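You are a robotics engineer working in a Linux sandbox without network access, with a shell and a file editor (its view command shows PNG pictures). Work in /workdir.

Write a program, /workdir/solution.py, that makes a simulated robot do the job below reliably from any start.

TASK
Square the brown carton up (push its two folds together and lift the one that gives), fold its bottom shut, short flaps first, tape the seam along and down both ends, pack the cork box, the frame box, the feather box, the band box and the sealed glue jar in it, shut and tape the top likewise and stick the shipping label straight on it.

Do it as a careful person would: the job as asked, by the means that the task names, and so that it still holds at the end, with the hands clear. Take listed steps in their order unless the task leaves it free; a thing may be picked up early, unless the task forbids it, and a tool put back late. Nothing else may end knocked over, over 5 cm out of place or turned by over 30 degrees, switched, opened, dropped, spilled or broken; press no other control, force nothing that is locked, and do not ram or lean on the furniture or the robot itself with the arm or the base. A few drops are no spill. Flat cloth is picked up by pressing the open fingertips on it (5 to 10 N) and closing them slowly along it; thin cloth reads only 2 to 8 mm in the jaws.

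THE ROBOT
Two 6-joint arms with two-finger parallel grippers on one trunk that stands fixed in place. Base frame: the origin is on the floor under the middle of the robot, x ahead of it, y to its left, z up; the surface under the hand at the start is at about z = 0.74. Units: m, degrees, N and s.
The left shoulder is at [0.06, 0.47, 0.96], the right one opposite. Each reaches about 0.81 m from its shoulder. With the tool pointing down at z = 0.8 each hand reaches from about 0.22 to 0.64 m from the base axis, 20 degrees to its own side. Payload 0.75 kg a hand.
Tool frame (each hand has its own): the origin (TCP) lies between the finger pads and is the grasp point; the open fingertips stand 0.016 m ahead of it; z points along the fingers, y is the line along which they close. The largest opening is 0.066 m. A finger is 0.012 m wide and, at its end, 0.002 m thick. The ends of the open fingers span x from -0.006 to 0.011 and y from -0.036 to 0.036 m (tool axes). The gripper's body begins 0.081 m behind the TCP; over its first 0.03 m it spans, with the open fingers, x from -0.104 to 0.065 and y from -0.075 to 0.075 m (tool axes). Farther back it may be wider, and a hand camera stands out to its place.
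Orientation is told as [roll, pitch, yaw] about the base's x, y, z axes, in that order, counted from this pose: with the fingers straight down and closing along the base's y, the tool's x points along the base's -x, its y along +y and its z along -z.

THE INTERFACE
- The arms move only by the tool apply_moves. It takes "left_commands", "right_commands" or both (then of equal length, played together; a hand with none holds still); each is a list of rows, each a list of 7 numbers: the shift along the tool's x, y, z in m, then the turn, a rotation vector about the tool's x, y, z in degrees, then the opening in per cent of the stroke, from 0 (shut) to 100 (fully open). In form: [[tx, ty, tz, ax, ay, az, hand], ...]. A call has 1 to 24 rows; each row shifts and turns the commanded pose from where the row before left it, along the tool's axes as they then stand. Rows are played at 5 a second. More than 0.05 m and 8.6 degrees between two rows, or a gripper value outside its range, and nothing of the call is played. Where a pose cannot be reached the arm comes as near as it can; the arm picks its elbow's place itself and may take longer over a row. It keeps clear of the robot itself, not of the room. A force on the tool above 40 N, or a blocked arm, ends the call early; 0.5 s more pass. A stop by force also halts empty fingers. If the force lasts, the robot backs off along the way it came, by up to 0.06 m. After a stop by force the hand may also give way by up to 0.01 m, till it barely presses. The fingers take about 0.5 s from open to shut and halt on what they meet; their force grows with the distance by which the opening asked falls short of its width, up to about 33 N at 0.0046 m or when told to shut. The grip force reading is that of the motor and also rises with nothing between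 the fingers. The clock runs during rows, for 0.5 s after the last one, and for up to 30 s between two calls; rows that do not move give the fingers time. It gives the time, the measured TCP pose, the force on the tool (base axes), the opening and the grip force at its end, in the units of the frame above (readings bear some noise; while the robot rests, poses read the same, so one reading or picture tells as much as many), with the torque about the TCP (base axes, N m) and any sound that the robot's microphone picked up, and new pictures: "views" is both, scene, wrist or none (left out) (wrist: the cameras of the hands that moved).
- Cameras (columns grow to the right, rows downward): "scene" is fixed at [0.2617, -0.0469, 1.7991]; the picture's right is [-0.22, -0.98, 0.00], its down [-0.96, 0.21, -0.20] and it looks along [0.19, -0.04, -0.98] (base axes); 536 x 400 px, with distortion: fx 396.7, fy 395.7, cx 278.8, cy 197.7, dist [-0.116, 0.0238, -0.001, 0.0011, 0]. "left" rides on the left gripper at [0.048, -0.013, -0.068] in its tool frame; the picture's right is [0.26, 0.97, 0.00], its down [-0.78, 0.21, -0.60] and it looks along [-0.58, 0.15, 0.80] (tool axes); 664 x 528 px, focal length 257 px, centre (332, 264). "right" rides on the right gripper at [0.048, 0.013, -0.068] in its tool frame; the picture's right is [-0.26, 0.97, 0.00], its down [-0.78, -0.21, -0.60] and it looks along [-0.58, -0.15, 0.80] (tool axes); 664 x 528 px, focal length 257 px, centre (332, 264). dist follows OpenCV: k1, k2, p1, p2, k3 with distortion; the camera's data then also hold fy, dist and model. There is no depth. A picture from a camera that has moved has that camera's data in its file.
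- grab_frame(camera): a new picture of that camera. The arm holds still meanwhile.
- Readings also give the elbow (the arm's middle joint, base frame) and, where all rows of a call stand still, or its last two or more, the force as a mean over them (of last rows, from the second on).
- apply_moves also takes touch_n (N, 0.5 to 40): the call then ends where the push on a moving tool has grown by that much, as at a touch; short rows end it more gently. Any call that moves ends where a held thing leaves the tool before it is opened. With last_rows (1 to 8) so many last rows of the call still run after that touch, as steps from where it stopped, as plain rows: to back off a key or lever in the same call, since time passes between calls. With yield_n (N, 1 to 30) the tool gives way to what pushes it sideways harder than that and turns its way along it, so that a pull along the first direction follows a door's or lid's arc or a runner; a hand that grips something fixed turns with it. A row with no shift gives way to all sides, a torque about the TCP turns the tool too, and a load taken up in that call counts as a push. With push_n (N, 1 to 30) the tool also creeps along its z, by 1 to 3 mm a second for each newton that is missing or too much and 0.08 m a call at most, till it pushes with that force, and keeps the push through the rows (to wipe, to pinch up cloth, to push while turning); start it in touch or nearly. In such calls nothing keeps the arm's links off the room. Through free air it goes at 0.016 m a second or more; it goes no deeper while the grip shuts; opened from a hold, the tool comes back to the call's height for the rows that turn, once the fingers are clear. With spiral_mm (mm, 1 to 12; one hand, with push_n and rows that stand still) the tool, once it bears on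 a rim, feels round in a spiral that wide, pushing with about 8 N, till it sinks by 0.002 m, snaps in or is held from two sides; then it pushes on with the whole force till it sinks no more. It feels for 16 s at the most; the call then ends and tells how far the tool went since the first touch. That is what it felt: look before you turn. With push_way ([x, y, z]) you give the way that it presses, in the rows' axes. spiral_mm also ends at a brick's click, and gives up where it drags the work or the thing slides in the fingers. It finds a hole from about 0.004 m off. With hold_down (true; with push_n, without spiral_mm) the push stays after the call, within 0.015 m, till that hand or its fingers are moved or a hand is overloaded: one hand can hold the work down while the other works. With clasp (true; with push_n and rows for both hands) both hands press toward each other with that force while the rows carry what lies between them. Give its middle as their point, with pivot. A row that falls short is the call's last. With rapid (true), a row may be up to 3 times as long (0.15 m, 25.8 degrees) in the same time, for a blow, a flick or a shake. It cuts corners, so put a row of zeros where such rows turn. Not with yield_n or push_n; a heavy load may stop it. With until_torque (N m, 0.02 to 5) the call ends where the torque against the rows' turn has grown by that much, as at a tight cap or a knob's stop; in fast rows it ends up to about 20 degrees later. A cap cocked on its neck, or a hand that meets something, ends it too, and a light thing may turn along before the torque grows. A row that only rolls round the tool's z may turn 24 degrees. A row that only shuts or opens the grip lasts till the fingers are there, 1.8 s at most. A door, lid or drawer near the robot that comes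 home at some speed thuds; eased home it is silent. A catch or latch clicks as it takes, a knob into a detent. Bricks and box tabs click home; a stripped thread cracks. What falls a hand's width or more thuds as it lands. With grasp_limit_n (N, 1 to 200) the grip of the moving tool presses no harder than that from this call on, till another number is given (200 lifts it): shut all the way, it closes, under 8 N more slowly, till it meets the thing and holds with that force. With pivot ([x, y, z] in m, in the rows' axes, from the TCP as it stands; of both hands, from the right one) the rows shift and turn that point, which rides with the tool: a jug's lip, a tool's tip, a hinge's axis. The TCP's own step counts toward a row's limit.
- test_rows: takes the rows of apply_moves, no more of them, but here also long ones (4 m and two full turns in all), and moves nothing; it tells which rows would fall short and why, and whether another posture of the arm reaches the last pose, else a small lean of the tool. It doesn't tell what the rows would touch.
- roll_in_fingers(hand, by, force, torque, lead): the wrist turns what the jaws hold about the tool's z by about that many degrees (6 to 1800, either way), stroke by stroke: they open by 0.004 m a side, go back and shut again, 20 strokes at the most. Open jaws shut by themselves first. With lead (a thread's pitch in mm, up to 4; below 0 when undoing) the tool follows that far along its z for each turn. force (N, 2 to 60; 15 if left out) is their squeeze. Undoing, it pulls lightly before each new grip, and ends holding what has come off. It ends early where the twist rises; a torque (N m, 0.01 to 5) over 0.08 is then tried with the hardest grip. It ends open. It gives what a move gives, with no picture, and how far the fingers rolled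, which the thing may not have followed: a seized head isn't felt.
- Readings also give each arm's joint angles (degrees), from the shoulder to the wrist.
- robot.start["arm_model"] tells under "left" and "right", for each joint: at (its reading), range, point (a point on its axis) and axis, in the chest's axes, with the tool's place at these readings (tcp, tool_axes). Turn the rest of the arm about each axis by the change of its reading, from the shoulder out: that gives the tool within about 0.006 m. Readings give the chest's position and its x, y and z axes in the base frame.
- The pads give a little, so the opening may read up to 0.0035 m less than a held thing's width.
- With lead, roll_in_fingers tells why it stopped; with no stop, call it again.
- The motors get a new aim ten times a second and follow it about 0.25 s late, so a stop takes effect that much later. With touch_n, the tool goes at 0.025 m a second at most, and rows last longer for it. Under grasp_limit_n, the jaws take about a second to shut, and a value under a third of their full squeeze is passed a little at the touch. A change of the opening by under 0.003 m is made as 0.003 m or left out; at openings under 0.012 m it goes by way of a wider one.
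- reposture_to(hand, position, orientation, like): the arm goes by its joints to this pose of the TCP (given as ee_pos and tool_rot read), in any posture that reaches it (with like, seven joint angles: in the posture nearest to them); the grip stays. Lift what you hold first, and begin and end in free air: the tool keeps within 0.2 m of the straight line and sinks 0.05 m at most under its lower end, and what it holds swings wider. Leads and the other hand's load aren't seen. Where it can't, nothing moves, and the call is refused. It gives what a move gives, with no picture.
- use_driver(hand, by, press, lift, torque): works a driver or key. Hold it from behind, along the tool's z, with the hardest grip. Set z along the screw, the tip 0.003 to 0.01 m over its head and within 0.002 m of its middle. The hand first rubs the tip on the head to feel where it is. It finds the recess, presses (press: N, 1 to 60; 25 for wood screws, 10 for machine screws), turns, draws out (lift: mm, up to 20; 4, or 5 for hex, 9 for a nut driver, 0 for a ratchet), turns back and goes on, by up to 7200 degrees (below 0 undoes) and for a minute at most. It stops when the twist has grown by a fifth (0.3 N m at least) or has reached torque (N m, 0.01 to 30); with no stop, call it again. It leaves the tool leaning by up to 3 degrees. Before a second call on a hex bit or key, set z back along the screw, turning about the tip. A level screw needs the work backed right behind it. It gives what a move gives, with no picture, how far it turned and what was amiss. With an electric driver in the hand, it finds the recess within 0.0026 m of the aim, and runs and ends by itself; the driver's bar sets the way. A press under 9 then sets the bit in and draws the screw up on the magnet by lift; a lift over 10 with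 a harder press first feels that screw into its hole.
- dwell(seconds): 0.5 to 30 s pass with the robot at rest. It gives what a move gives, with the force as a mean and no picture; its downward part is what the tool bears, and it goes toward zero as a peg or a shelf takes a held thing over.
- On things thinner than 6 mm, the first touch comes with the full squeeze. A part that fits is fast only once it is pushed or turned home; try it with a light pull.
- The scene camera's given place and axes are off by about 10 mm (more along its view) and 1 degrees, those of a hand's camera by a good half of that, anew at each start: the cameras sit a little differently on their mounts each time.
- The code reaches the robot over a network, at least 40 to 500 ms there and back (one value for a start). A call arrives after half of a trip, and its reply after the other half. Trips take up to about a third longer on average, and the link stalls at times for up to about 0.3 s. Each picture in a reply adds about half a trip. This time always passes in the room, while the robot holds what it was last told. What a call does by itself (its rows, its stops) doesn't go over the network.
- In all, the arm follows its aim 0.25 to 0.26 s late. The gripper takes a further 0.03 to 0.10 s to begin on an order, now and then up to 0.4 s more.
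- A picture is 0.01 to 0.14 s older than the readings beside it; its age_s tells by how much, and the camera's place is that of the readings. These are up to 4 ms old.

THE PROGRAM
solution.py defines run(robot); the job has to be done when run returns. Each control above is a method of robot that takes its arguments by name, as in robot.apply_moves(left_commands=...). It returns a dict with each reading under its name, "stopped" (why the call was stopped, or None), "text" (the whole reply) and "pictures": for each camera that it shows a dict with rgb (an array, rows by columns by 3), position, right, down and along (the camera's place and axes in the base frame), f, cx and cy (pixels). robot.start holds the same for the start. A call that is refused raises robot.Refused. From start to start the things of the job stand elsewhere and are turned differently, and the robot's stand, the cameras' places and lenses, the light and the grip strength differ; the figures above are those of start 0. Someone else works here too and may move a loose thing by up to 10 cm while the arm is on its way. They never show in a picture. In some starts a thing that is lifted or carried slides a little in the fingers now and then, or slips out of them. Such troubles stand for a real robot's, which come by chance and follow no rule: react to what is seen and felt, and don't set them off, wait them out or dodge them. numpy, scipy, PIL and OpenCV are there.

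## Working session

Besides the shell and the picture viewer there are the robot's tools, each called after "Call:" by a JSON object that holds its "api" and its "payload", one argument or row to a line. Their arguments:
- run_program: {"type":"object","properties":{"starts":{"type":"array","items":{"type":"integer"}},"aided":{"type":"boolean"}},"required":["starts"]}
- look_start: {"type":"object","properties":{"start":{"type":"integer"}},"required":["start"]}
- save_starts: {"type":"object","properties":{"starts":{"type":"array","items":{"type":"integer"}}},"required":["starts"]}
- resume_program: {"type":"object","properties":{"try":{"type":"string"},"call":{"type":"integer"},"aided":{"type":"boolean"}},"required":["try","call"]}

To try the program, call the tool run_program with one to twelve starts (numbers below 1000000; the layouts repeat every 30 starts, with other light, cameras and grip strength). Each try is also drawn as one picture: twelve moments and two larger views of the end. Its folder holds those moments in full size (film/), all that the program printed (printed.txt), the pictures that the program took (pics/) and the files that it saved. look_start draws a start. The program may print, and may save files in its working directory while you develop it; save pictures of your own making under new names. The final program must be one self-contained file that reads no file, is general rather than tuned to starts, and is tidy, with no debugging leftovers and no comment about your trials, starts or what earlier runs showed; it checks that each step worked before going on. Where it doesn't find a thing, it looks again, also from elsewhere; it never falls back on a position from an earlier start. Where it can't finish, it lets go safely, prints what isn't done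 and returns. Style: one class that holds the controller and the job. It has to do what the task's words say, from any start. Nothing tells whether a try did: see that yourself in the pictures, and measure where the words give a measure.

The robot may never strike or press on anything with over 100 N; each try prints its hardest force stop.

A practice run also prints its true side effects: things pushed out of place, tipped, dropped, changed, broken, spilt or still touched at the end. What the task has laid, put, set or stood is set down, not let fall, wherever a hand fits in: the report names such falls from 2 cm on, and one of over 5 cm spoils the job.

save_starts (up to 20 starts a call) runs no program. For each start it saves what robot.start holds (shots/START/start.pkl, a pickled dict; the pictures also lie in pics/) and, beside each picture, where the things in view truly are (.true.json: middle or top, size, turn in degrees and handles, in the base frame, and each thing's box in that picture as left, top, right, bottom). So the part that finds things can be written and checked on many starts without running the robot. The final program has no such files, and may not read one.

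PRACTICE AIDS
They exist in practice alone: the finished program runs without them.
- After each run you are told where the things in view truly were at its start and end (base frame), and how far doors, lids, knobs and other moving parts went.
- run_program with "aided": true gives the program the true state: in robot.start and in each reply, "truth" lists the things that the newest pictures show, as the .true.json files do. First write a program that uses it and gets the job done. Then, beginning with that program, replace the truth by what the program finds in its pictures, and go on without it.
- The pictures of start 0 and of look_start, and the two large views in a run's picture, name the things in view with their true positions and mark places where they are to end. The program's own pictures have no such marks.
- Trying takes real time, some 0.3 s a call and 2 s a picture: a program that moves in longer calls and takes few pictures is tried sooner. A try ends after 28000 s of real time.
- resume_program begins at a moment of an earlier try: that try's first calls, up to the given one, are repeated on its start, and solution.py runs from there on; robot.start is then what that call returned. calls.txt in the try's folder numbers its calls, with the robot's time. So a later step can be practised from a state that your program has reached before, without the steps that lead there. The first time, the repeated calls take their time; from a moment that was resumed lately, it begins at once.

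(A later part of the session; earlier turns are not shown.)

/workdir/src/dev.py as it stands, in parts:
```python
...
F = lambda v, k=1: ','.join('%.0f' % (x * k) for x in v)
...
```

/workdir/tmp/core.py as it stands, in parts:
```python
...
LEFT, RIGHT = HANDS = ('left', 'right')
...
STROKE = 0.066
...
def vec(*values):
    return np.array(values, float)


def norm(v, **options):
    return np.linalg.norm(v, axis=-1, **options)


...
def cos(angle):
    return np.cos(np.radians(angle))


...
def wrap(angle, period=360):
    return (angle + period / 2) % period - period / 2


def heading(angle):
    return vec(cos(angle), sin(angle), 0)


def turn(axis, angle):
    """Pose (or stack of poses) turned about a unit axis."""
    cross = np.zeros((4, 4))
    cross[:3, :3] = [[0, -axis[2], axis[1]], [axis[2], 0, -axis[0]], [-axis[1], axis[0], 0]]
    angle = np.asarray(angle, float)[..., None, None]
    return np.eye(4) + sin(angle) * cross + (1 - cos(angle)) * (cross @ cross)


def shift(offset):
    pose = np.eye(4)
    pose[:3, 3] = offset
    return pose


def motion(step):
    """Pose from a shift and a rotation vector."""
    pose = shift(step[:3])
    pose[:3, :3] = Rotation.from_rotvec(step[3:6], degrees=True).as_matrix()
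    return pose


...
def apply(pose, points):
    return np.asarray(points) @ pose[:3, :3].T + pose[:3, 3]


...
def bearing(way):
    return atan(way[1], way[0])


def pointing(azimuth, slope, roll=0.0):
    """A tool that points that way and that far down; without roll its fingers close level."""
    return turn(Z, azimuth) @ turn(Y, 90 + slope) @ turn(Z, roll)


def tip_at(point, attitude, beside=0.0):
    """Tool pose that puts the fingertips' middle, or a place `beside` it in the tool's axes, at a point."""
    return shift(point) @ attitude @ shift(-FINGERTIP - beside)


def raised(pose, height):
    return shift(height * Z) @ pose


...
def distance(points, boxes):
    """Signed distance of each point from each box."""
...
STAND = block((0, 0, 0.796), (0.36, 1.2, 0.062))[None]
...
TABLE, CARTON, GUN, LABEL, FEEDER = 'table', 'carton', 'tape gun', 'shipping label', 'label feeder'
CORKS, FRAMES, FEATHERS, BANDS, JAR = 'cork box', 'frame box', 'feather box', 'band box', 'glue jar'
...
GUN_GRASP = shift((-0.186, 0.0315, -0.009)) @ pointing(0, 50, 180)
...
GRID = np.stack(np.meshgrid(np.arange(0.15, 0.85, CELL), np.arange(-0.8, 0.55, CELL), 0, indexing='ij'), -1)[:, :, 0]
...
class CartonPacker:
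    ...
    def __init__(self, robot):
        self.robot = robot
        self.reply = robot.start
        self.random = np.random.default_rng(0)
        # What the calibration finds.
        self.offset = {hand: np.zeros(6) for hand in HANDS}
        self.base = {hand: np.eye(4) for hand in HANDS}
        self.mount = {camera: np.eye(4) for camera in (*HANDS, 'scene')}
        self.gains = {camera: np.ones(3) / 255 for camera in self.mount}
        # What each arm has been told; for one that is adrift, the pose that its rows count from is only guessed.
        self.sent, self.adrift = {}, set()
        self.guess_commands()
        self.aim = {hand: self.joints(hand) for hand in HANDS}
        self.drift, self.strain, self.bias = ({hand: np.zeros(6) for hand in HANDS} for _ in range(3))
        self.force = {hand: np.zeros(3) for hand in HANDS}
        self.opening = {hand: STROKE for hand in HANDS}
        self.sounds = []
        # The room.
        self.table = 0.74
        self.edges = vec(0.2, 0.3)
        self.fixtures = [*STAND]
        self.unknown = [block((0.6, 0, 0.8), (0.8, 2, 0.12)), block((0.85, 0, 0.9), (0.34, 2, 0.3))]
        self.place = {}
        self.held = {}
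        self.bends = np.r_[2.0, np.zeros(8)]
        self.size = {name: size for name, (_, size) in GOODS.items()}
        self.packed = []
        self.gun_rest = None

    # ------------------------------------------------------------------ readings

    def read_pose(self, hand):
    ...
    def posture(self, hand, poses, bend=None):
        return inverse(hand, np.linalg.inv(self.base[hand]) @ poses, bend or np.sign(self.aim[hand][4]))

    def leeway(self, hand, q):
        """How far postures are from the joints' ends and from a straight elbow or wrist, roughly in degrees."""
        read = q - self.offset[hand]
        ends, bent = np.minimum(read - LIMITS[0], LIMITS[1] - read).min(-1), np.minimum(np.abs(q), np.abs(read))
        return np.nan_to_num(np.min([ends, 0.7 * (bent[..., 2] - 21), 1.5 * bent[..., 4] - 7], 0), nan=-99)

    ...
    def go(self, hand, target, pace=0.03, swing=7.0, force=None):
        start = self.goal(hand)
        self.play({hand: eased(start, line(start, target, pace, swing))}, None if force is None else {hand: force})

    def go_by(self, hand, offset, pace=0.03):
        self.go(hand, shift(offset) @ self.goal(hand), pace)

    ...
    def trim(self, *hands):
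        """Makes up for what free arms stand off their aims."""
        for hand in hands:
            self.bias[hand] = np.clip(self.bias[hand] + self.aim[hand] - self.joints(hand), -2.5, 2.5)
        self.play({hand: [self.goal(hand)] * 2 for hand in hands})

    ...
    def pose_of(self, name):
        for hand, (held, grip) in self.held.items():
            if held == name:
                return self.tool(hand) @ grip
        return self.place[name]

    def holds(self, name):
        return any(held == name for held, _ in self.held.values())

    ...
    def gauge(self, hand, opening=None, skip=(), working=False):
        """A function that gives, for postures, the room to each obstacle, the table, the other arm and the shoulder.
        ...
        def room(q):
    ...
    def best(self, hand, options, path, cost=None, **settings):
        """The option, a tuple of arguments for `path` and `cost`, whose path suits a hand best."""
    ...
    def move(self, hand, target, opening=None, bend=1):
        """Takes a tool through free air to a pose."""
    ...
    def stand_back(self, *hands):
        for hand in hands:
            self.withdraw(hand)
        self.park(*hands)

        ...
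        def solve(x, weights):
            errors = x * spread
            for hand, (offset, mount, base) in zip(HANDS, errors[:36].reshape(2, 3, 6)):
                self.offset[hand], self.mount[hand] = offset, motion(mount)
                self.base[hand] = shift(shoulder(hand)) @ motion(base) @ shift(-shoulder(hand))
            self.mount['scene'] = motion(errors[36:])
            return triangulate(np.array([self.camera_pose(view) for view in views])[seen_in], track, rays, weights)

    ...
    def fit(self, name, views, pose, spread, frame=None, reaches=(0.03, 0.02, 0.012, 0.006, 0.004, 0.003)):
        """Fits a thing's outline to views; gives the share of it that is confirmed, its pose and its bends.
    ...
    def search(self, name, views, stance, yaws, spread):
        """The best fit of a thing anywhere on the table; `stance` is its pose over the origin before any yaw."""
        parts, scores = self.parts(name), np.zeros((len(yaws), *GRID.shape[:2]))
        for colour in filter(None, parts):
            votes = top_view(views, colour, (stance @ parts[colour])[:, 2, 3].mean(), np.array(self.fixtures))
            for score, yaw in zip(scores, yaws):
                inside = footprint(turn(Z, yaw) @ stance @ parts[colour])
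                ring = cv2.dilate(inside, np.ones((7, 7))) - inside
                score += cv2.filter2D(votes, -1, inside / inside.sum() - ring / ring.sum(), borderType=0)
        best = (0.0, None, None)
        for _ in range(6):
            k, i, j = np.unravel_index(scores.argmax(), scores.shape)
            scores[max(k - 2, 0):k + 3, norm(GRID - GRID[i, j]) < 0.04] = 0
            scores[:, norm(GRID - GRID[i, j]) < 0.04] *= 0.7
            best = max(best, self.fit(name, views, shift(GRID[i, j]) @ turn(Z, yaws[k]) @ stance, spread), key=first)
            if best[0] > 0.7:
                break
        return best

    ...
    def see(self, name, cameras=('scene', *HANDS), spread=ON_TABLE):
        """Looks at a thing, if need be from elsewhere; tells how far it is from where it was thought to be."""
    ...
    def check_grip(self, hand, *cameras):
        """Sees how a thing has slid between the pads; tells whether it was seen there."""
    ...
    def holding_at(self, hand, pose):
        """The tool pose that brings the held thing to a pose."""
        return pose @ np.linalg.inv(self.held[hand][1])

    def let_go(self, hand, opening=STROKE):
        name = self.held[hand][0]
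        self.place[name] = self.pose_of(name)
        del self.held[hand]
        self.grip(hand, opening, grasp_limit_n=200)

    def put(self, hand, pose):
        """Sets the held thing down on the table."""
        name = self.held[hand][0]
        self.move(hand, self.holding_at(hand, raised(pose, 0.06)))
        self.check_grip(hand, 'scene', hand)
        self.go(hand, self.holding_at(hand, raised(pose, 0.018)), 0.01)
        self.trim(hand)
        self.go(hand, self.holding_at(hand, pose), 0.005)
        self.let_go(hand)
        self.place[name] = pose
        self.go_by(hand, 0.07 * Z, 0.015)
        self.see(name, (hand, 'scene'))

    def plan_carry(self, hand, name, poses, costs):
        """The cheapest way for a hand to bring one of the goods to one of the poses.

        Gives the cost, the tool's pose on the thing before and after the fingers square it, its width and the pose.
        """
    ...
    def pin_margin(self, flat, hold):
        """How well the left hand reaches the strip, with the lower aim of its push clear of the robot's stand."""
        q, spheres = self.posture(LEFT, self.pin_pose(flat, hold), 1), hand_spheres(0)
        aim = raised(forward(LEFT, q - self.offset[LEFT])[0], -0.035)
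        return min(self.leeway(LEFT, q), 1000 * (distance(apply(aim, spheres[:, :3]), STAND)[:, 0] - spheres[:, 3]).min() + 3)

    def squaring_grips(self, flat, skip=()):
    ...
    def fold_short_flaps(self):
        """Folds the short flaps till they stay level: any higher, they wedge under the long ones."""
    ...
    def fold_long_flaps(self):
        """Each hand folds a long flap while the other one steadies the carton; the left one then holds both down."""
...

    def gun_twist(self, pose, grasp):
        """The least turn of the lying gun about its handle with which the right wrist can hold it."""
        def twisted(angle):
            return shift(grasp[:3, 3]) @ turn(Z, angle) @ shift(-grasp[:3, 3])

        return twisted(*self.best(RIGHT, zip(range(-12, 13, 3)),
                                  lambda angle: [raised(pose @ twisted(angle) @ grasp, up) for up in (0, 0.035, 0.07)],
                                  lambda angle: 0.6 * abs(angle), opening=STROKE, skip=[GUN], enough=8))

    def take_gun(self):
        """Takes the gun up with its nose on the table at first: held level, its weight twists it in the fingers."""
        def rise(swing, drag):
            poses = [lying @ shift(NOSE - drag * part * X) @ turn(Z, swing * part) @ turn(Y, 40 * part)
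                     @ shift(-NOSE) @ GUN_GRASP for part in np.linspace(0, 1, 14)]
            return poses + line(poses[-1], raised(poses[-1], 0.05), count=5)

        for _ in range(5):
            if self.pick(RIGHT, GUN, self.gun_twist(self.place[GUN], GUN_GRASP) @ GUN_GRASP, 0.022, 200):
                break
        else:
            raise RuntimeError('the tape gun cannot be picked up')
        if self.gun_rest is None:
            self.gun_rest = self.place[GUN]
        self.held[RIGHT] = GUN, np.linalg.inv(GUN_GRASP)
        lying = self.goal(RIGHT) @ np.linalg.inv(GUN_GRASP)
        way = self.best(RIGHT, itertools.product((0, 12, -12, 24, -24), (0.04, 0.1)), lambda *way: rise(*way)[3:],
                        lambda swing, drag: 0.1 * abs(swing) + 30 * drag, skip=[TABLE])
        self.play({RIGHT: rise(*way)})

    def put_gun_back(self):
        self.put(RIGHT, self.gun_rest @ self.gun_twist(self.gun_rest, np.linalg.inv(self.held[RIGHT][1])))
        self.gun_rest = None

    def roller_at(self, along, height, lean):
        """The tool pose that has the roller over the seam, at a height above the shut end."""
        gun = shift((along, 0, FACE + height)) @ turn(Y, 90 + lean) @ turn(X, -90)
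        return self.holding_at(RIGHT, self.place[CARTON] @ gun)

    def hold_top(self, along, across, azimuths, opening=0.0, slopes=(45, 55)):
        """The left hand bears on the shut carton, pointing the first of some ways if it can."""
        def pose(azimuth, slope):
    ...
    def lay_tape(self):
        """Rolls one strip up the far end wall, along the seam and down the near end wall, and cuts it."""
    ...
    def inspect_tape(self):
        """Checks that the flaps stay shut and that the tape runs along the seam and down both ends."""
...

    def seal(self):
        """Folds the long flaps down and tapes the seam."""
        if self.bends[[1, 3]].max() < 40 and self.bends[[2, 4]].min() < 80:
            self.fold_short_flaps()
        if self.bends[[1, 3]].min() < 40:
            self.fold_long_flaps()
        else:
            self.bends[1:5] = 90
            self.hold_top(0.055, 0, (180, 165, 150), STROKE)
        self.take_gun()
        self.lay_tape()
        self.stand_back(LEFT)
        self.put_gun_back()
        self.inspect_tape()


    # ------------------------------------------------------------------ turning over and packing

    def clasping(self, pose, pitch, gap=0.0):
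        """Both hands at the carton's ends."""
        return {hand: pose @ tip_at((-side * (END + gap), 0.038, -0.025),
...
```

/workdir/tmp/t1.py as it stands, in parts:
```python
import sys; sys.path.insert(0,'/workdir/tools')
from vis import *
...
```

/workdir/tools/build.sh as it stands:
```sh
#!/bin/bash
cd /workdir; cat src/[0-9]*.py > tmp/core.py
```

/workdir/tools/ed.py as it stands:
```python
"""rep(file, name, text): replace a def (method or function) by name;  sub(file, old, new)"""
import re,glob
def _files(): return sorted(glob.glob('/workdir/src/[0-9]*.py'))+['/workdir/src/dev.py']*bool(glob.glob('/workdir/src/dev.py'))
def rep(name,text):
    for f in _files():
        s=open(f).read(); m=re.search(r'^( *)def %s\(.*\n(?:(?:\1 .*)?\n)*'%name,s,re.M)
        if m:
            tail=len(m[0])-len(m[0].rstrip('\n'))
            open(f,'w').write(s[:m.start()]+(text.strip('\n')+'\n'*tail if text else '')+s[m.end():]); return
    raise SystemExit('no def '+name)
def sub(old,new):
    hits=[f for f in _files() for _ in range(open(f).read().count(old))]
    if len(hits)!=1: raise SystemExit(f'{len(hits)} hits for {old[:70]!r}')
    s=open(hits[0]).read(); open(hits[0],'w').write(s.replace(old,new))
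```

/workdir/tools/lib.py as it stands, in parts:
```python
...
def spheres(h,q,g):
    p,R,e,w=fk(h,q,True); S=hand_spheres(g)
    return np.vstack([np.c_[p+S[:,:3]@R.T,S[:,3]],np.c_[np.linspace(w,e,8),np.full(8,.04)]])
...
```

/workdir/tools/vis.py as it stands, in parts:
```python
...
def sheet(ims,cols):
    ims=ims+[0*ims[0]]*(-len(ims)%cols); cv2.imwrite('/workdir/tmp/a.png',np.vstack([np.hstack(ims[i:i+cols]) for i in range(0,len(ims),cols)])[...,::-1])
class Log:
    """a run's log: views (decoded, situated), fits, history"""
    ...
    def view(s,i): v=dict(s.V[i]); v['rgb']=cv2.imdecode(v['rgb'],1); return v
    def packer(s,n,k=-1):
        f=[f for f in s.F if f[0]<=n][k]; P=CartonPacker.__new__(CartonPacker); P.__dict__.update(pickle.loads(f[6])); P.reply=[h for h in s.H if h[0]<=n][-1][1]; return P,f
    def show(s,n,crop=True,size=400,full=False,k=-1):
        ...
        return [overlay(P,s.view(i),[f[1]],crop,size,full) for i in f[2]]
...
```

```bash
cd /workdir && cat > tmp/e.py <<'E'
import sys; sys.path.insert(0,'/workdir/tools')
from ed import *
rep('put','''
    def put(self, hand, pose):
        """Sets the held thing down on the table."""
        self.move(hand, self.holding_at(hand, raised(pose, 0.06)))
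        self.check_grip(hand, 'scene', hand)
        self.lower(hand, pose)

    def lower(self, hand, pose):
        name = self.held[hand][0]
        self.go(hand, self.holding_at(hand, raised(pose, 0.018)), 0.01)
        self.trim(hand)
        self.go(hand, self.holding_at(hand, pose), 0.005)
        self.let_go(hand)
        self.place[name] = pose
        self.go_by(hand, 0.07 * Z, 0.015)
        self.see(name, (hand, 'scene'))
''')
rep('gun_twist','''
    def gun_twist(self, pose, limit):
        """The least turn of the lying gun about its handle with which the right wrist can hold it."""
        def twisted(angle):
            return shift(GUN_GRASP[:3, 3]) @ turn(Z, angle) @ shift(-GUN_GRASP[:3, 3])

        def path(angle):
            return [raised(pose @ twisted(angle) @ GUN_GRASP, height) for height in (0, 0.04, 0.08)]

        return twisted(*self.best(RIGHT, zip(range(-limit, limit + 1, 3)), path, lambda angle: 0.6 * abs(angle),
                                  opening=STROKE, skip=(GUN, TABLE), enough=limit - 4))
''')
rep('put_gun_back','''
    def put_gun_back(self):
        """Lays the gun where it was; if it droops in the fingers, the table levels it."""
        pose = self.gun_rest @ self.gun_twist(self.gun_rest, 18)
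        self.move(RIGHT, raised(pose @ GUN_GRASP, 0.1))
        self.check_grip(RIGHT, 'scene', RIGHT)
        slid = (np.linalg.inv(self.held[RIGHT][1]) - GUN_GRASP)[:3, 3]
        self.held[RIGHT] = GUN, np.linalg.inv(shift(slid) @ GUN_GRASP)
        self.lower(RIGHT, pose)
        self.gun_rest = None
''')
sub("self.gun_twist(self.place[GUN], GUN_GRASP) @ GUN_GRASP","self.gun_twist(self.place[GUN], 12) @ GUN_GRASP")
rep('seal','''
    def seal(self):
        """Folds the long flaps down and tapes the seam."""
        if not self.strip_laid:
            if self.bends[[1, 3]].max() < 40 and self.bends[[2, 4]].min() < 80:
                self.fold_short_flaps()
            if self.bends[[1, 3]].min() < 40:
                self.fold_long_flaps()
            else:
                self.bends[1:5] = 90
                self.hold_top(0.055, 0, (180, 165, 150), STROKE)
            if not self.holds(GUN):
                self.take_gun()
            self.lay_tape()
            self.strip_laid = True
            self.stand_back(LEFT)
            self.put_gun_back()
        self.strip_laid = False
        self.inspect_tape()
''')
sub("        self.gun_rest = None\n\n    # ------------------------------------------------------------------ readings","        self.gun_rest = None\n        self.strip_laid = False\n\n    # ------------------------------------------------------------------ readings")
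sub("""        return min(self.leeway(LEFT, q), 1000 * (distance(apply(aim, spheres[:, :3]), STAND)[:, 0] - spheres[:, 3]).min() + 3)
""","""        room = distance(apply(aim, spheres[:, :3]), STAND)[:, 0] - spheres[:, 3]
        return min(self.leeway(LEFT, q), 1000 * room.min() + 3)
""")
E
python3 tmp/e.py; tools/build.sh; cat > tmp/t2.py <<'E'
import sys; sys.path.insert(0,'/workdir/tools')
from vis import *
L=Log('099_start13'); P,f=L.packer(551)
for n,p in P.place.items(): print(n,p[:3,3],'%.0f'%bearing(p[:3,0]))
print(P.edges,P.table,[ (f[:3,3],norm(f[:3,:3].T)) for f in P.fixtures])
size=P.size[JAR]
for slope in (90,80,70,60,50,42,35,28):
    row=[]
    for yaw in range(-120,61,20):
        tip = (0.008 - size[2] / 2) * Z + 0.01 * cos(slope) * heading(yaw)
        g=P.place[JAR]@tip_at(tip,pointing(yaw,slope))
        q=P.posture(LEFT,np.array([raised(g,h) for h in np.linspace(0,.07,4)]),1)
        r=P.gauge(LEFT,STROKE,[JAR],True)(np.nan_to_num(q))
        row.append('%3d/%3d(%d)'%(P.leeway(LEFT,q).min(),1000*r.min(),r.min(0).argmin()))
    print(slope,*row)
v=[v for v in L.V if v['camera']=='scene' and v['n']<=552][-1]
sheet([cv2.resize(L.view(v['id'])['rgb'],None,fx=2,fy=2)],1)
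E
python3 tmp/t2.py | cut -c1-250; grep -n "jar\|glue" runs/099_start13/printed.txt | cut -c1-150 | head
```

```text
carton [ 0.381 -0.19   0.793] 100
shipping label [0.577 0.054 0.816] -11
label feeder [0.577 0.054 0.816] -11
tape gun [ 0.666 -0.507  0.77 ] 20
cork box [ 0.415 -0.218  0.762] -171
frame box [0.415 0.161 0.761] -55
feather box [ 0.399 -0.156  0.765] -171
band box [ 0.341 -0.233  0.763] 100
glue jar [0.657 0.182 0.76 ] -94
[0.245 0.3  ] 0.7407353927882936 [(array([0.   , 0.   , 0.796]), array([0.18 , 0.6  , 0.031])), (array([ 0.83 , -0.268,  0.846]), array([0.16 , 0.214, 0.05 ])), (array([ 0.5  , -0.861,  0.741]), array([0.3 , 0.2 , 0.08]))]
90 -99/-118(47) -99/-118(47) -99/-118(47) -99/-118(47) -99/-118(47) -99/-118(47) -99/-118(47) -99/-118(47) -99/-118(47) -99/-118(47)
80 -99/-118(47) -99/-118(47) -99/-118(47) -99/-118(47) -99/-118(47) -99/-118(47) -99/-118(47) -99/-118(47) -99/-118(47) -99/-118(47)
70 -99/-118(47) -99/-118(47) -99/-118(47) -99/-118(47) -99/-118(47) -99/-118(47) -99/-118(47) -99/-118(47) -99/-118(47)   0/ 27(4)
60 -99/-118(47) -99/-118(47) -99/-118(47) -99/-118(47) -99/-118(47) -99/-118(47) -99/-118(47)  -4/ 45(45)   6/ 43(4)   9/ 30(4)
50 -99/-118(47) -99/-118(47) -99/-118(47) -99/-118(47) -99/-118(47) -99/-118(47) -99/-118(47)   1/ 29(45)  10/ 29(45)  13/ 29(45)
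42 -99/-118(47) -99/-118(47) -99/-118(47) -99/-118(47) -99/-118(47) -99/-118(47) -99/-118(47)   2/ 15(45)  11/ 15(45)   5/ 15(45)
35 -99/-118(47) -99/-118(47) -99/-118(47) -99/-118(47) -99/-118(47) -99/-118(47) -99/-118(47)   1/  2(45)  10/  2(45)   5/  2(45)
28 -99/-118(47) -99/-118(47) -99/-118(47) -99/-118(47) -99/-118(47) -99/-118(47) -99/-118(47)   0/-10(45)   9/-10(45)  13/-10(45)
112:STEP 9 pack the glue jar call 546 21:39:37 cpu 162 pics 195
113:  551 see glue  sh0.72 x6 d374 err 172,331,-0/-0
114:Mishap: the glue jar cannot be taken to the carton.
121:Mishap: the glue jar cannot be taken to the carton.
128:Mishap: the glue jar cannot be taken to the carton.
135:Mishap: the glue jar cannot be taken to the carton.
137:ERR 604 RuntimeError('the glue jar cannot be taken to the carton') ['attempt:2196', 'pack:2043']
```

View /workdir/tmp/a.png

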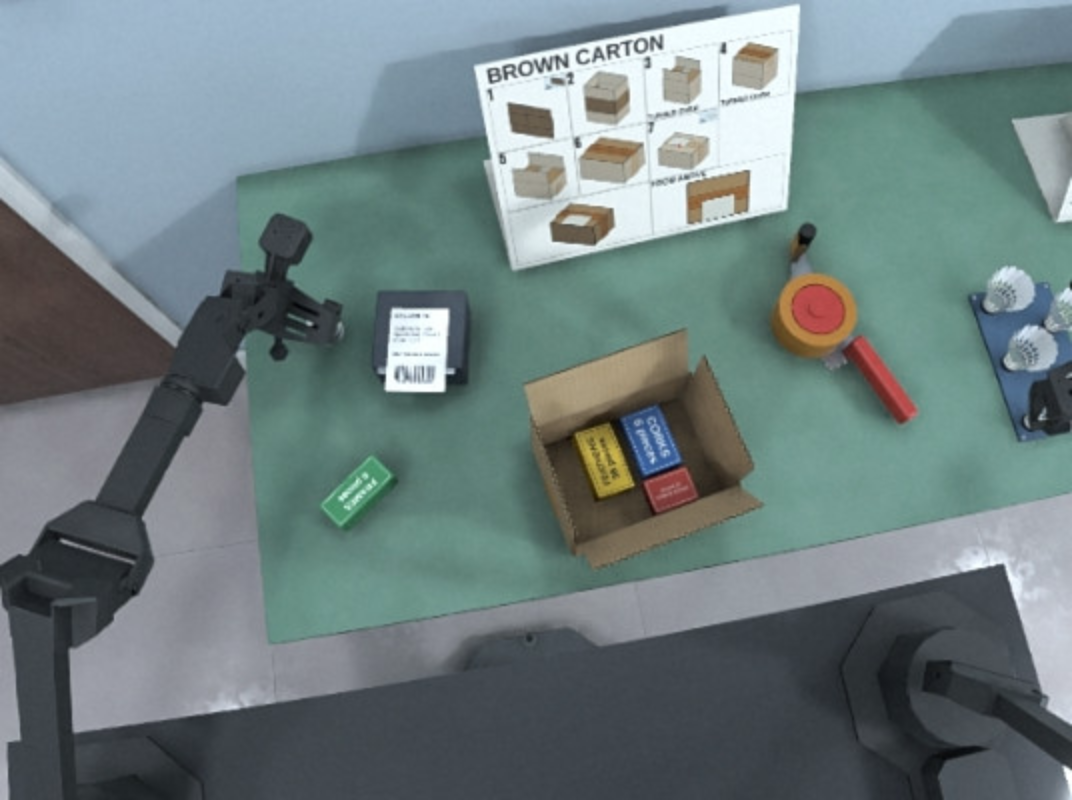

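```bash
cd /workdir && cat > tmp/t2.py <<'E'
import sys; sys.path.insert(0,'/workdir/tools')
from vis import *
L=Log('099_start13')
for f in L.F:
    if 547<=f[0]<=552: print(f[0],f[1],f[2],f[3][0][:3,3],'%.2f'%f[5][0],f[5][1][:3,3])
k=[i for i,f in enumerate(L.F) if f[0]==551]
ims=L.show(551,False,660,False,k[0])+L.show(551,False,660,False,k[-1])
sheet(ims,2)
E
python3 tmp/t2.py | cut -c1-250
```

```text
547 tape gun [195] [ 0.666 -0.507  0.77 ] 0.85 [ 0.666 -0.507  0.77 ]
547 shipping label [195] [0.577 0.054 0.816] 0.94 [0.577 0.054 0.816]
547 frame box [195] [0.415 0.161 0.761] 0.84 [0.415 0.161 0.761]
547 glue jar [195] [0.657 0.182 0.76 ] 0.76 [0.657 0.182 0.76 ]
551 glue jar [196, 197] [0.657 0.182 0.76 ] 0.59 [0.658 0.181 0.76 ]
551 glue jar [196, 197] [0.665 0.18  0.76 ] 0.70 [0.658 0.181 0.76 ]
551 glue jar [196, 197] [0.605 0.525 0.76 ] 0.20 [0.601 0.515 0.76 ]
551 glue jar [196, 197] [0.735 0.435 0.76 ] 0.50 [0.739 0.433 0.76 ]
551 glue jar [196, 197] [ 0.18  -0.725  0.76 ] 0.22 [ 0.179 -0.724  0.76 ]
551 glue jar [196, 197] [0.825 0.515 0.76 ] 0.72 [0.828 0.514 0.76 ]
```

View /workdir/tmp/a.png

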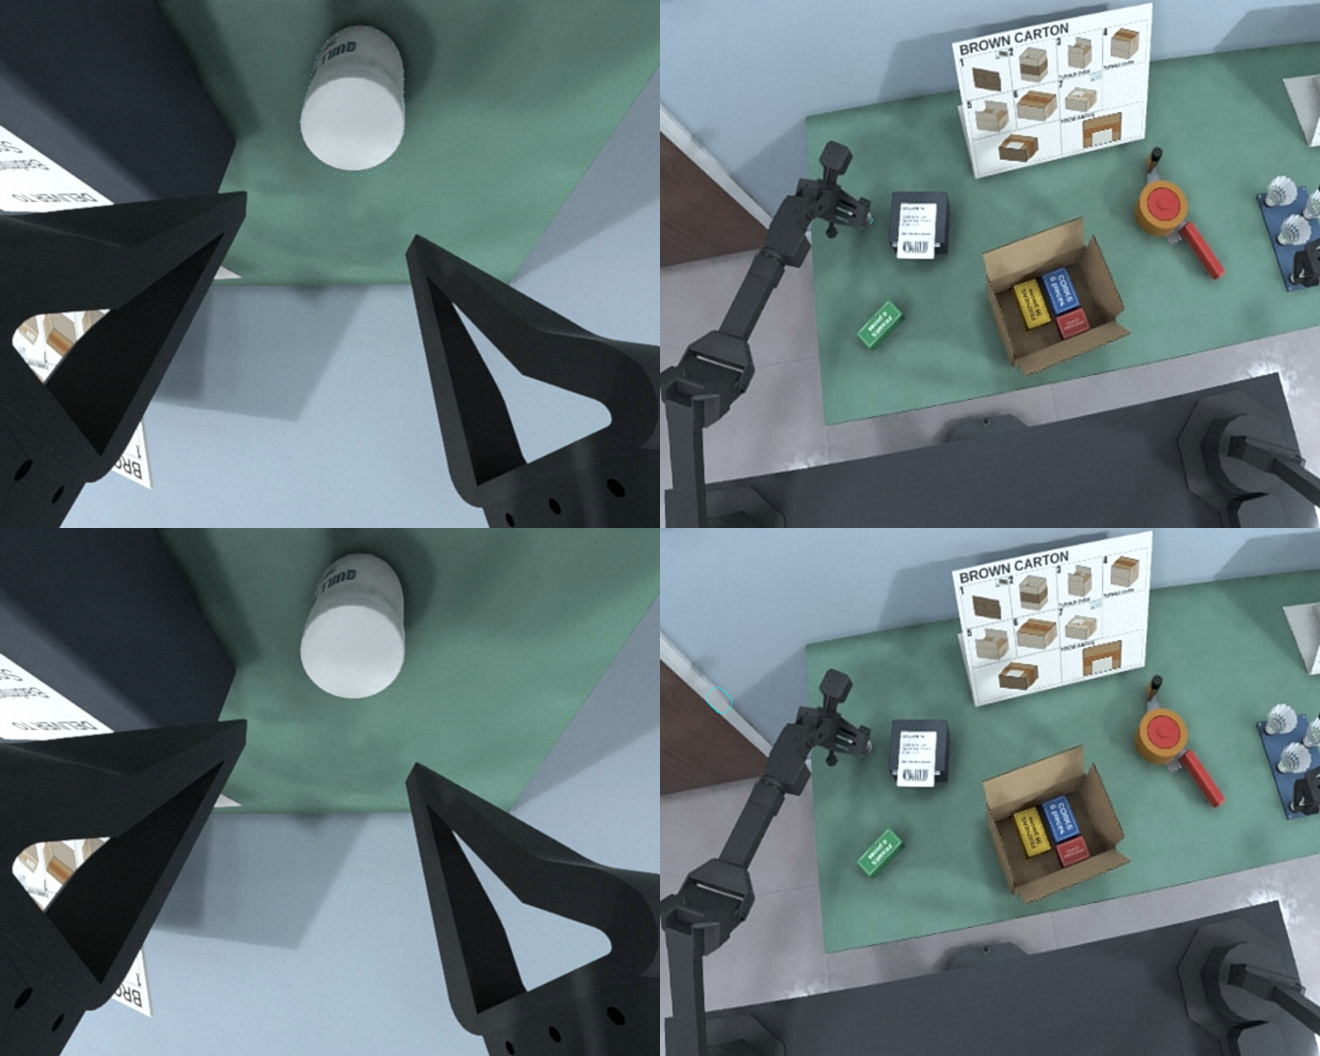

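```bash
cd /workdir && cat > tmp/e.py <<'E'
import sys; sys.path.insert(0,'/workdir/tools')
from ed import *
sub("""        best = (0.0, None, None)
        for _ in range(6):
""","""        scores[:, (GRID[..., 0] < self.edges[0] - 0.02) | (GRID[..., 1] > self.edges[1] + 0.02)] = 0
        best = (0.0, None, None)
        for _ in range(6):
""")
sub("""            best = max(best, self.fit(name, views, shift(GRID[i, j]) @ turn(Z, yaws[k]) @ stance, spread), key=first)
""","""            share, pose, bends = self.fit(name, views, shift(GRID[i, j]) @ turn(Z, yaws[k]) @ stance, spread)
            far_off = norm((pose - self.place.get(name, pose))[:2, 3]) > 0.15
            best = max(best, (share - 0.15 * far_off, pose, bends), key=first)
""")
sub("self.edges = vec(0.2, 0.3)","self.edges = vec(0.15, 0.55)")
E
python3 tmp/e.py; tools/build.sh; sed 's/ *$//' runs/099_start1/printed.txt | awk '/STEP 12/,/STEP 13/' | cut -c1-190 | head -50; cat > tmp/t2.py <<'E'
import sys; sys.path.insert(0,'/workdir/tools')
from vis import *
L=Log('099_start1')
for n,r,aim,st in L.H:
    if 756<=n<=790: print(n,'/'.join(s for s in st if s not in('call','send','play','run','attempt'))[-28:],np.int32(np.array(r.get('right_ee_pos',[0]))*1e3),np.int32(r.get('right_tool_rot',[0])),np.int32(r.get('right_ft_force',[0])),r.get('right_grip_width'),re.findall(r'heard.*',r['text']))
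E
python3 tmp/t2.py | cut -c1-200
```

```text
STEP 12 shut and tape the top call 723 21:45:46 cpu 164 pics 260
  727 see carto sh0.88 x1 d2 at 381,-132,795/-40 nz90 err -2,1,-0/-0.3 sq 88(93) rb90 bt-28 ft-28 lt90 rt87
  732 near at 383,-131,795/-40 nz90 err -4,-0,-0/-0.2 sq 88(93) rb90 bt90 rt90 lt90 l e1,1,2 F-4,7,4 r e1,2,-1 F5,1,7
  740 see carto sh0.87 x1 d2 at 382,-131,795/-40 nz90 err -2,1,-0/-0.3 sq 88(93) lt90 bt90 ft90 rt90
  742 see tape  sh0.82 x1 d0 err 1,1,-0/-0
  745 see tape  sh0.71 x1 d1 err 2,1,-0/-0
  752 grip 0.54 [-3. -1.  8.  0. -2. -0.] err -4,-3,-2/9 tilt88 l e-3,-1,1 F2,-9,22 r e-2,1,-3 F-8,-3,-6
  753 see carto sh0.82 x1 d2 at 382,-131,795/-40 nz90 err -1,1,-0/-1.3 sq 88(93) lt90 bt90 ft90 rt90
  756 wall err -4,-3,-2/2 tilt91 l e-3,-1,1 F2,-8,22 r e1,-1,-1 F11,1,-5
  766 top err -5,-5,1/-40 tilt96 l e-3,-1,0 F2,-2,19 r e-0,-5,2 F7,1,16
  NOTE 770 heard: snap
  773 edge at 382,-131,795/-40 nz90 err -1,1,-0/-1.3 sq 88(93) ft91 lt102 rt96 bt90 l e0,1,2 F1,-2,26 r e1,-4,1 F0,-6,14
  782 near err -3,-4,3/-5 tilt93 l e-0,1,3 F-2,-2,22 r e5,-3,-1 F-9,9,-0
  798 grip 0.86 [  4.  -2. -25.   0.   8.  -1.] err 1,1,-1/-0 tilt9 r e-1,-1,-1 F1,-0,-1
  804 see tape  sh0.86 x1 d5 err 2,0,-0/-1
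  808 tape [0.93 0.11 0.  ] [92. 94. 90. 91. 90. 91. 90. 89. 90.] at 383,-132,795/-40 nz90 err -0,0,-0/-0.3 sq 88(92) rt88 lt90 bt50 ft54 l e-1,3,-4 F-1,7,-0 r e-2,-2,1 F-10,1,-1
Mishap: the tape does not run all the way.
  808 MISHAP seal:1898 inspect_tape:1883 at 383,-132,795/-40 nz90 err -0,0,-0/-0.3 sq 88(92) rt88 lt90 bt50 ft54 l e-1,3,-4 F-1,7,-0 r e-2,-2,1 F-10,1,-1
  813 see carto sh0.82 x1 d1 ?
  821 see tape  sh0.85 x1 d0 err 2,0,-0/-1
  824 see tape  sh0.68 x1 d1 err 3,0,-0/-1
  831 grip 0.53 [-2. -1.  6.  1. -1.  0.] err -4,-3,-2/14 tilt89 l e-2,-1,2 F1,-3,21 r e-3,-1,-3 F0,-1,-1
  832 see carto sh0.81 x1 d2 at 383,-131,795/-40 nz90 err -1,1,-1/0.0 sq 88(91) lt90 ft90 bt90 rt90
  835 wall err -4,-3,-1/5 tilt92 l e-2,-1,2 F-0,-2,23 r e3,-1,2 F11,2,-5
  845 top err -5,-3,1/-25 tilt93 l e-2,-0,2 F-0,-2,20 r e0,-2,2 F8,2,13
  852 edge at 383,-131,795/-40 nz90 err -1,0,-1/-0.1 sq 88(91) ft91 lt98 rt95 bt90 l e1,0,3 F6,-7,25 r e1,-1,-0 F-1,-6,14
  859 near err -3,-2,1/-1 tilt89 l e1,0,3 F6,-7,24 r e1,-2,1 F-7,8,-2
  NOTE 861 heard: snap, rip, snap
  871 grip 0.85 [ 3. -0. -9. -0.  3. -0.] err 1,1,1/0 tilt4 r e-2,-2,-0 F2,-0,-2
  877 see tape  sh0.84 x1 d6 err 2,1,-0/-1
  881 tape [0.93 1.   0.93] [91. 89. 90. 88. 90. 91. 90. 89. 90.] at 383,-131,795/-40 nz90 err -0,1,-1/-0.2 sq 88(91) rt93 lt96 bt90 ft91 l e-0,4,-2 F0,4,1 r e-1,0,1 F-10,1,-1
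STEP 13 lay the label on call 881 21:55:37 cpu 175 pics 298
756 seal/lay_tape/touch/go [ 542 -259  972] [ 25 -50  27] [10  1 -5] 0.0219 []
757 al/lay_tape/press_tape/press [ 536 -252  970] [ 29 -49  23] [ 5 -4 -2] 0.0232 ['heard: rip']
758 seal/lay_tape/go [ 534 -248 1012] [ 29 -49  24] [  4  -4 -10] 0.0235 ['heard: rip, rip']
759 seal/lay_tape/go [ 541 -259 1018] [ 25 -50  27] [ 0  0 -8] 0.0219 []
760 seal/lay_tape/go [ 505 -226 1055] [  3 -53  44] [10  2 -4] 0.0219 []
761 seal/lay_tape/go [ 471 -197 1053] [ -6 -52  52] [ 9  2 -2] 0.0219 []
762 seal/lay_tape/go [ 473 -195 1047] [ -6 -52  52] [0 0 1] 0.0219 []
763 al/lay_tape/press_tape/press [ 473 -197 1046] [ -7 -52  52] [ 6  2 20] 0.0219 []
764 al/lay_tape/press_tape/press [ 473 -197 1046] [ -7 -52  52] [ 7  2 22] 0.0219 []
765 al/lay_tape/press_tape/press [ 472 -197 1046] [ -7 -52  53] [ 5  1 24] 0.0219 []
766 seal/lay_tape/go [ 429 -164 1046] [ -9 -52  55] [ 7  0 16] 0.0219 []
767 seal/lay_tape/press [ 428 -164 1046] [ -9 -52  55] [ 6  1 16] 0.0219 []
768 seal/lay_tape/go_by/go [ 428 -164 1046] [ -9 -52  55] [ 6  1 15] 0.0219 []
769 seal/lay_tape/go_by/go [ 428 -164 1046] [ -9 -52  55] [ 6  1 16] 0.0219 []
770 seal/lay_tape/go [ 329  -75 1043] [-13 -50  59] [ 0 -6 15] 0.0219 ['heard: snap']
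771 ay_tape/hold_top/move/travel [ 330  -75 1043] [-13 -50  59] [ 0 -6 16] 0.0219 []
772 seal/lay_tape/hold_top/go [ 330  -75 1043] [-13 -50  59] [-1 -6 15] 0.0219 []
773 seal/lay_tape/hold_top/press [ 330  -75 1043] [-13 -50  59] [ 0 -5 14] 0.0219 []
774 seal/lay_tape/go [ 311  -62 1047] [-10 -50  55] [-2 -5 -4] 0.0219 []
775 seal/lay_tape/press [ 311  -59 1053] [-11 -51  57] [ 0  0 -5] 0.0219 []
776 <module>/seal/lay_tape [181  56 970] [-67 -21  93] [  1 -10  -4] 0.0219 []
777 seal/lay_tape/go [184  54 938] [-67 -21  94] [-1  2 -2] 0.0219 []
778 seal/lay_tape/trim [187  52 939] [-68 -21  94] [ 1 -9 -3] 0.0219 []
779 seal/lay_tape/go [191  48 938] [-68 -21  94] [-2 11 -7] 0.0219 []
780 al/lay_tape/press_tape/press [196  47 938] [-69 -20  95] [-6 12 -3] 0.0227 []
781 al/lay_tape/press_tape/press [197  46 938] [-70 -19  94] [-6  4 -1] 0.0227 []
782 al/lay_tape/press_tape/press [198  45 939] [-70 -18  95] [-8  9  0] 0.0232 []
783 seal/lay_tape/go [199  45 909] [-70 -18  94] [-8  5  1] 0.0232 []
784 seal/lay_tape/go [244   5 954] [-50 -35  85] [-5 15 -7] 0.0238 []
785 seal/lay_tape/go [254  -4 965] [-46 -38  83] [-6 14 -5] 0.024 []
786 seal/lay_tape/go [263 -13 973] [-41 -41  80] [-6 14 -4] 0.0243 []
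787 seal/lay_tape/go [274 -21 980] [-36 -44  76] [-6 15 -2] 0.0243 []
788 seal/lay_tape/go [285 -31 987] [-29 -47  72] [-6 16 -2] 0.0243 []
789 seal/lay_tape/go [260 -13 976] [-24 -47  66] [-1 -9 -3] 0.0224 []
790 seal/lay_tape/go_by/go [ 258  -10 1057] [-24 -47  66] [ 0  0 -9] 0.0224 []
```

```bash
cd /workdir && cat > tmp/t3.py <<'E'
import sys; sys.path.insert(0,'/workdir/tools')
from vis import *
for d in sorted(glob.glob('/workdir/runs/'+sys.argv[1]+'_start*')):
    if not os.path.exists(d+'/log.pkl'): continue
    L=Log(os.path.basename(d)); line_=''; T={int(l.split()[0]):l for l in open(d+'/printed.txt') if re.match(r' +\d+ (top|wall|near) err',l)}
    for n,r,aim,st in L.H:
        if 'lay_tape' in st:
            s=''.join(x[0] for x in re.findall(r'\b(?:rip|snap)\b',r['text']))
            if 'press_tape' in st: line_+='P'+s+' '
            elif s: line_+=s+' '
            if n in T and 'top' in T[n]: w=T[n].split(); line_+=f'[{n} {w[3]} {w[4]} {w[-2]}] '
        elif line_: print(d[-11:],line_); line_=''
E
python3 tmp/t3.py '09[79]' | cut -c1-200; python3 - <<'E'
import sys; sys.path.insert(0,'/workdir/tools')
from vis import *
L=Log('099_start1')
for n,r,aim,st in L.H:
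    if n in (762,766,844): print([t for t in r['truth'] if 'gun' in t['name']])
E
```

```text
/099_start1 Pr rr Pr rr [342 -3,-3,-1/-18 tilt92 e-2,-5,-0] rrrr r Pr rr s 
/099_start1 Pr rr P P P [766 -5,-5,1/-40 tilt96 e-0,-5,2] s P P P 
/099_start1 Pr rr P P P rr [845 -5,-3,1/-25 tilt93 e0,-2,2] rrrr r Pr rr srs 
099_start12 Pr rrr Pr r [269 6,3,-9/39 tilt95 e0,-4,-7] r rrr r Pr rr s 
099_start12 Pr rr Pr rr [680 1,0,-3/4 tilt89 e-0,-3,-2] rrrr r Prr rsr s 
099_start13 Pr rr Pr rr [311 3,4,-5/-6 tilt90 e1,-4,-4] rrrr Pr rr s 
099_start14 Pr rr Pr rr [308 4,-1,-2/-3 tilt90 e-0,-2,-0] rrrr r Pr rr s 
099_start14 Pr rr Pr rr [737 3,-1,-1/-2 tilt90 e0,-4,-1] rrrr r Pr rr srs 
099_start15 Pr rr Pr rr [330 2,1,-2/-0 tilt89 e2,-5,-1] rrrr r Pr rr s 
099_start15 Pr rrr P P P rr [734 3,-1,-8/-9 tilt90 e-2,-7,-8] rrrr r Pr rr srsrs 
099_start17 Pr rr Prr rr [229 5,-1,0/-16 tilt91 e-0,-5,0] rrrr r Pr rr s 
099_start18 Pr rr r P P P rr [231 -1,-1,-4/-14 tilt90 e2,-5,-5] rrrr r Pr rr s 
099_start18 Pr rr Pr rr [695 -4,-3,-2/-39 tilt95 e-1,-1,0] rrrr r Pr rr srs 
099_start19 Pr rr Pr r [213 -3,-3,-1/-5 tilt90 e0,-3,-3] r rrr r Pr rr s 
099_start19 Pr rr r P P P rr [697 -2,-3,-2/-4 tilt90 e-1,-5,-1] rrrr r Pr rr srs 
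099_start20 Pr rr Pr rr [237 -1,-2,-1/-4 tilt90 e0,-6,1] rrrr r Pr rr s 
099_start20 Pr rr Pr rr [660 -1,-2,-2/-19 tilt92 e-1,-5,-0] rrrr r Pr rr srs 
099_start38 Pr rr r P P P rr [297 2,-2,-3/-5 tilt90 e0,-7,-2] rrrr r Pr rr s 
099_start38 Pr rr r P P P rr [741 2,-1,-3/-3 tilt90 e-1,-6,-2] rrrr r Pr rr srsrs 
[{'name': 'red tape gun', 'centre': [0.482, -0.209, 1.003], 'size': [0.307, 0.125, 0.058], 'yaw': -3.0, 'tilt': 94, 'foot_top_z': [0.842, 1.163], 'handles': [[0.458, -0.197, 1.094]]}]
[{'name': 'red tape gun', 'centre': [0.441, -0.179, 1.003], 'size': [0.307, 0.125, 0.058], 'yaw': 1.0, 'tilt': 96, 'foot_top_z': [0.841, 1.165], 'handles': [[0.413, -0.168, 1.093]]}]
[{'name': 'red tape gun', 'centre': [0.485, -0.209, 1.002], 'size': [0.307, 0.125, 0.058], 'yaw': -4.0, 'tilt': 94, 'foot_top_z': [0.842, 1.162], 'handles': [[0.462, -0.198, 1.093]]}]
```

```bash
cd /workdir && cat > tools/roller.py <<'E'
"""true roller place (along, across, height; roll, steer) in the true carton frame while taping"""
import sys; sys.path.insert(0,'/workdir/tools')
from vis import *
from scipy.optimize import least_squares
def gunpose(t,g0):
    def res(x):
        g=g0@motion(x)
        return np.r_[(apply(g,(-.1405,.0495,0))-t['centre'])/.0004,(apply(g,(-.2305,.0315,0))-t['handles'][0])/.0004,wrap(bearing(g[:3,0])-t['yaw'],90)/.3*min(1,norm(g[:2,0])*3)*(abs(g[2,0])>.9 or 0),(np.degrees(np.arccos(g[2,2]))-t['tilt'])/.3,x[3:]/20]
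    return g0@motion(least_squares(res,np.zeros(6),x_scale=[.001]*3+[1]*3).x)
for d in sorted(glob.glob('/workdir/runs/'+sys.argv[1])):
    if not os.path.exists(d+'/log.pkl'): continue
    L=Log(os.path.basename(d)); out=''; txt=open(d+'/printed.txt').read()
    sh=np.array(re.search(r' sh (\S+) edges',txt)[1].split(','),float)/1e3 if ' edges' in txt else pickle.loads(L.F[0][6])['sh']
    H=[h for h in L.H]
    for i,(n,r,aim,st) in enumerate(H):
        if 'lay_tape' in st:
            s=''.join(x[0] for x in re.findall(r'\b(?:rip|snap)\b',r['text']))
            tag='P' if 'press_tape' in st and 'press_tape' not in H[i-1][3] else 'T' if re.search(r'\n +%d (top|edge) '%n,txt) else ''
            t=[t for t in r.get('truth',[]) if 'gun' in t['name']]
            if tag and t:
                P,f=L.packer(n); C=f[5][1]
                m=re.search(r'\n +%d see carto .* err (\S+)/(\S+)'%f[0],txt); C=shift(C[:3,3]-np.array(m[1].split(','),float)/1e3)@turn(Z,-float(m[2]))@shift(-C[:3,3])@C
                g=np.linalg.solve(C,shift(sh)@gunpose(t[0],shift(-sh)@P.pose_of(GUN))); g0=np.linalg.solve(f[5][1],P.pose_of(GUN))
                out+=f' {tag}{s[:1]or"_"} %4.0f %3.0f(%2.0f) r%2.0f s%2.0f|'%(g[0,3]*1e3,g[1,3]*1e3,g0[1,3]*1e3,np.degrees(np.arcsin(g[2,2])),np.degrees(np.arcsin(g[0,2])))
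        elif out: print(d[-11:],out); out=''
E
python3 tools/roller.py '099_*' | cut -c1-200
```

```text
/099_start1  Pr -119  -6(-1) r-1 s 1| Pr  -91  -6( 3) r-2 s 0| Tr  -41  -3( 6) r-2 s 0| T_   84  -2( 5) r 0 s 1| Pr  124  -8(-1) r-0 s 1|
/099_start1  Pr -120  -5(-1) r-1 s 1| P_  -91 -12(-2) r-4 s-2| T_  -45 -16( 3) r-6 s-1| T_   79 -18( 3) r-5 s-0| P_  125 -20(-1) r-3 s-2|
/099_start1  Pr -119 -10(-4) r-1 s 0| P_  -93 -17(-3) r-4 s 1| Tr  -42 -10( 2) r-3 s-2| T_   83  -3( 2) r 0 s 2| Pr  125  -2( 1) r 1 s-1|
099_start12  Pr -120 -14(-4) r-6 s 4| Pr  -68  14( 2) r-3 s-13| Tr  -37  -0( 8) r-5 s 0| Tr   85  -4( 5) r-5 s 0| Pr  126  -7( 1) r-2 s-4|
099_start12  Pr -120  -0(-5) r 0 s-2| Pr  -92   2(-1) r 0 s 0| Tr  -41   6( 4) r 1 s 1| T_   83   5( 2) r 1 s-0| Pr  127   3( 0) r 1 s-0|
099_start13  Pr -121  -8(-3) r-3 s 2| Pr  -90  -0( 1) r-2 s-1| Tr  -39  10( 6) r 0 s 2| T_   85   8( 3) r 1 s 3| Pr  125   6( 1) r 0 s 1|
099_start14  Pr -122  -1(-4) r 0 s-1| Pr  -93  -2(-2) r-0 s-0| Tr  -41   2( 3) r-0 s-0| T_   82   2( 2) r 0 s-1| Pr  124  -0(-1) r 1 s-0|
099_start14  Pr -121   1(-3) r 1 s-1| Pr  -91  -3(-0) r-1 s-0| Tr  -38   4( 5) r 0 s 1| T_   84   1(-2) r 0 s 0| Pr  126   4( 0) r 1 s-1|
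099_start15  Pr -120   1(-3) r 1 s 1| Pr  -94   2(-0) r-0 s 2| Tr  -44   9( 5) r 1 s-1| T_   79   5( 0) r 1 s-1| Pr  126   3(-1) r 0 s 1|
099_start15  Pr -120  -1(-2) r-1 s-0| P_  -89   5( 7) r-0 s 1| Tr  -40  11(12) r 0 s 2| T_   85   9( 8) r 1 s 1| Pr  124   4( 2) r 1 s-0|
099_start17  Pr -121   2(-1) r 1 s 1| Pr  -90  -3(-0) r-2 s-0| Tr  -37   3( 6) r-1 s-0| T_   84   3( 3) r-0 s 1| Pr  126  -1(-0) r-1 s 0|
099_start18  Pr -119 -13(-3) r-4 s 1| P_  -91  -7( 1) r-3 s-0| Tr  -43   3( 8) r-0 s-0| T_   78  -0( 5) r 0 s 1| Pr  127  -5( 1) r-0 s-0|
099_start18  Pr -120 -14(-4) r-3 s 1| Pr  -92 -14(-1) r-4 s-2| Tr  -39 -13( 2) r-5 s 0| T_   81 -15(-1) r-5 s 0| Pr  126 -12(-0) r-2 s-4|
099_start19  Pr -119   4(-1) r 2 s 2| Pr  -88  -1( 2) r-0 s 3| Tr  -35  -0( 4) r 0 s 3| T_   85  -3( 3) r 1 s 2| Pr  125  -7(-0) r 0 s 2|
099_start19  Pr -121   7(-0) r 2 s-2| P_  -92  -2( 0) r-1 s-1| Tr  -40   4( 7) r 0 s 1| T_   80   4( 3) r 0 s 0| Pr  126   2(-0) r 1 s-1|
099_start20  Pr -120  -2(-1) r 1 s 0| Pr  -91  -6(-1) r-2 s-1| Tr  -42   2( 5) r-0 s 1| T_   79   1( 3) r 0 s 1| Pr  124  -0( 1) r 0 s 1|
099_start20  Pr -119   3(-1) r-0 s-2| Pr  -97  -6( 1) r-3 s 2| Tr  -43  -1( 5) r-2 s 1| T_   78   1( 2) r-0 s 1| Pr  125  -2( 0) r 0 s 0|
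099_start38  Pr -119  -2(-2) r-1 s 1| P_  -92   0( 1) r-1 s-1| Tr  -45   7( 8) r 0 s-1| T_   75   0( 4) r 0 s 2| Pr  125  -6(-1) r-1 s 1|
099_start38  Pr -121  -1(-2) r-1 s 1| P_  -94  -7(-1) r-4 s 2| Tr  -43   8( 7) r 0 s 1| T_   77   4( 4) r 1 s 0| Pr  126  -3(-0) r-0 s 1|
```

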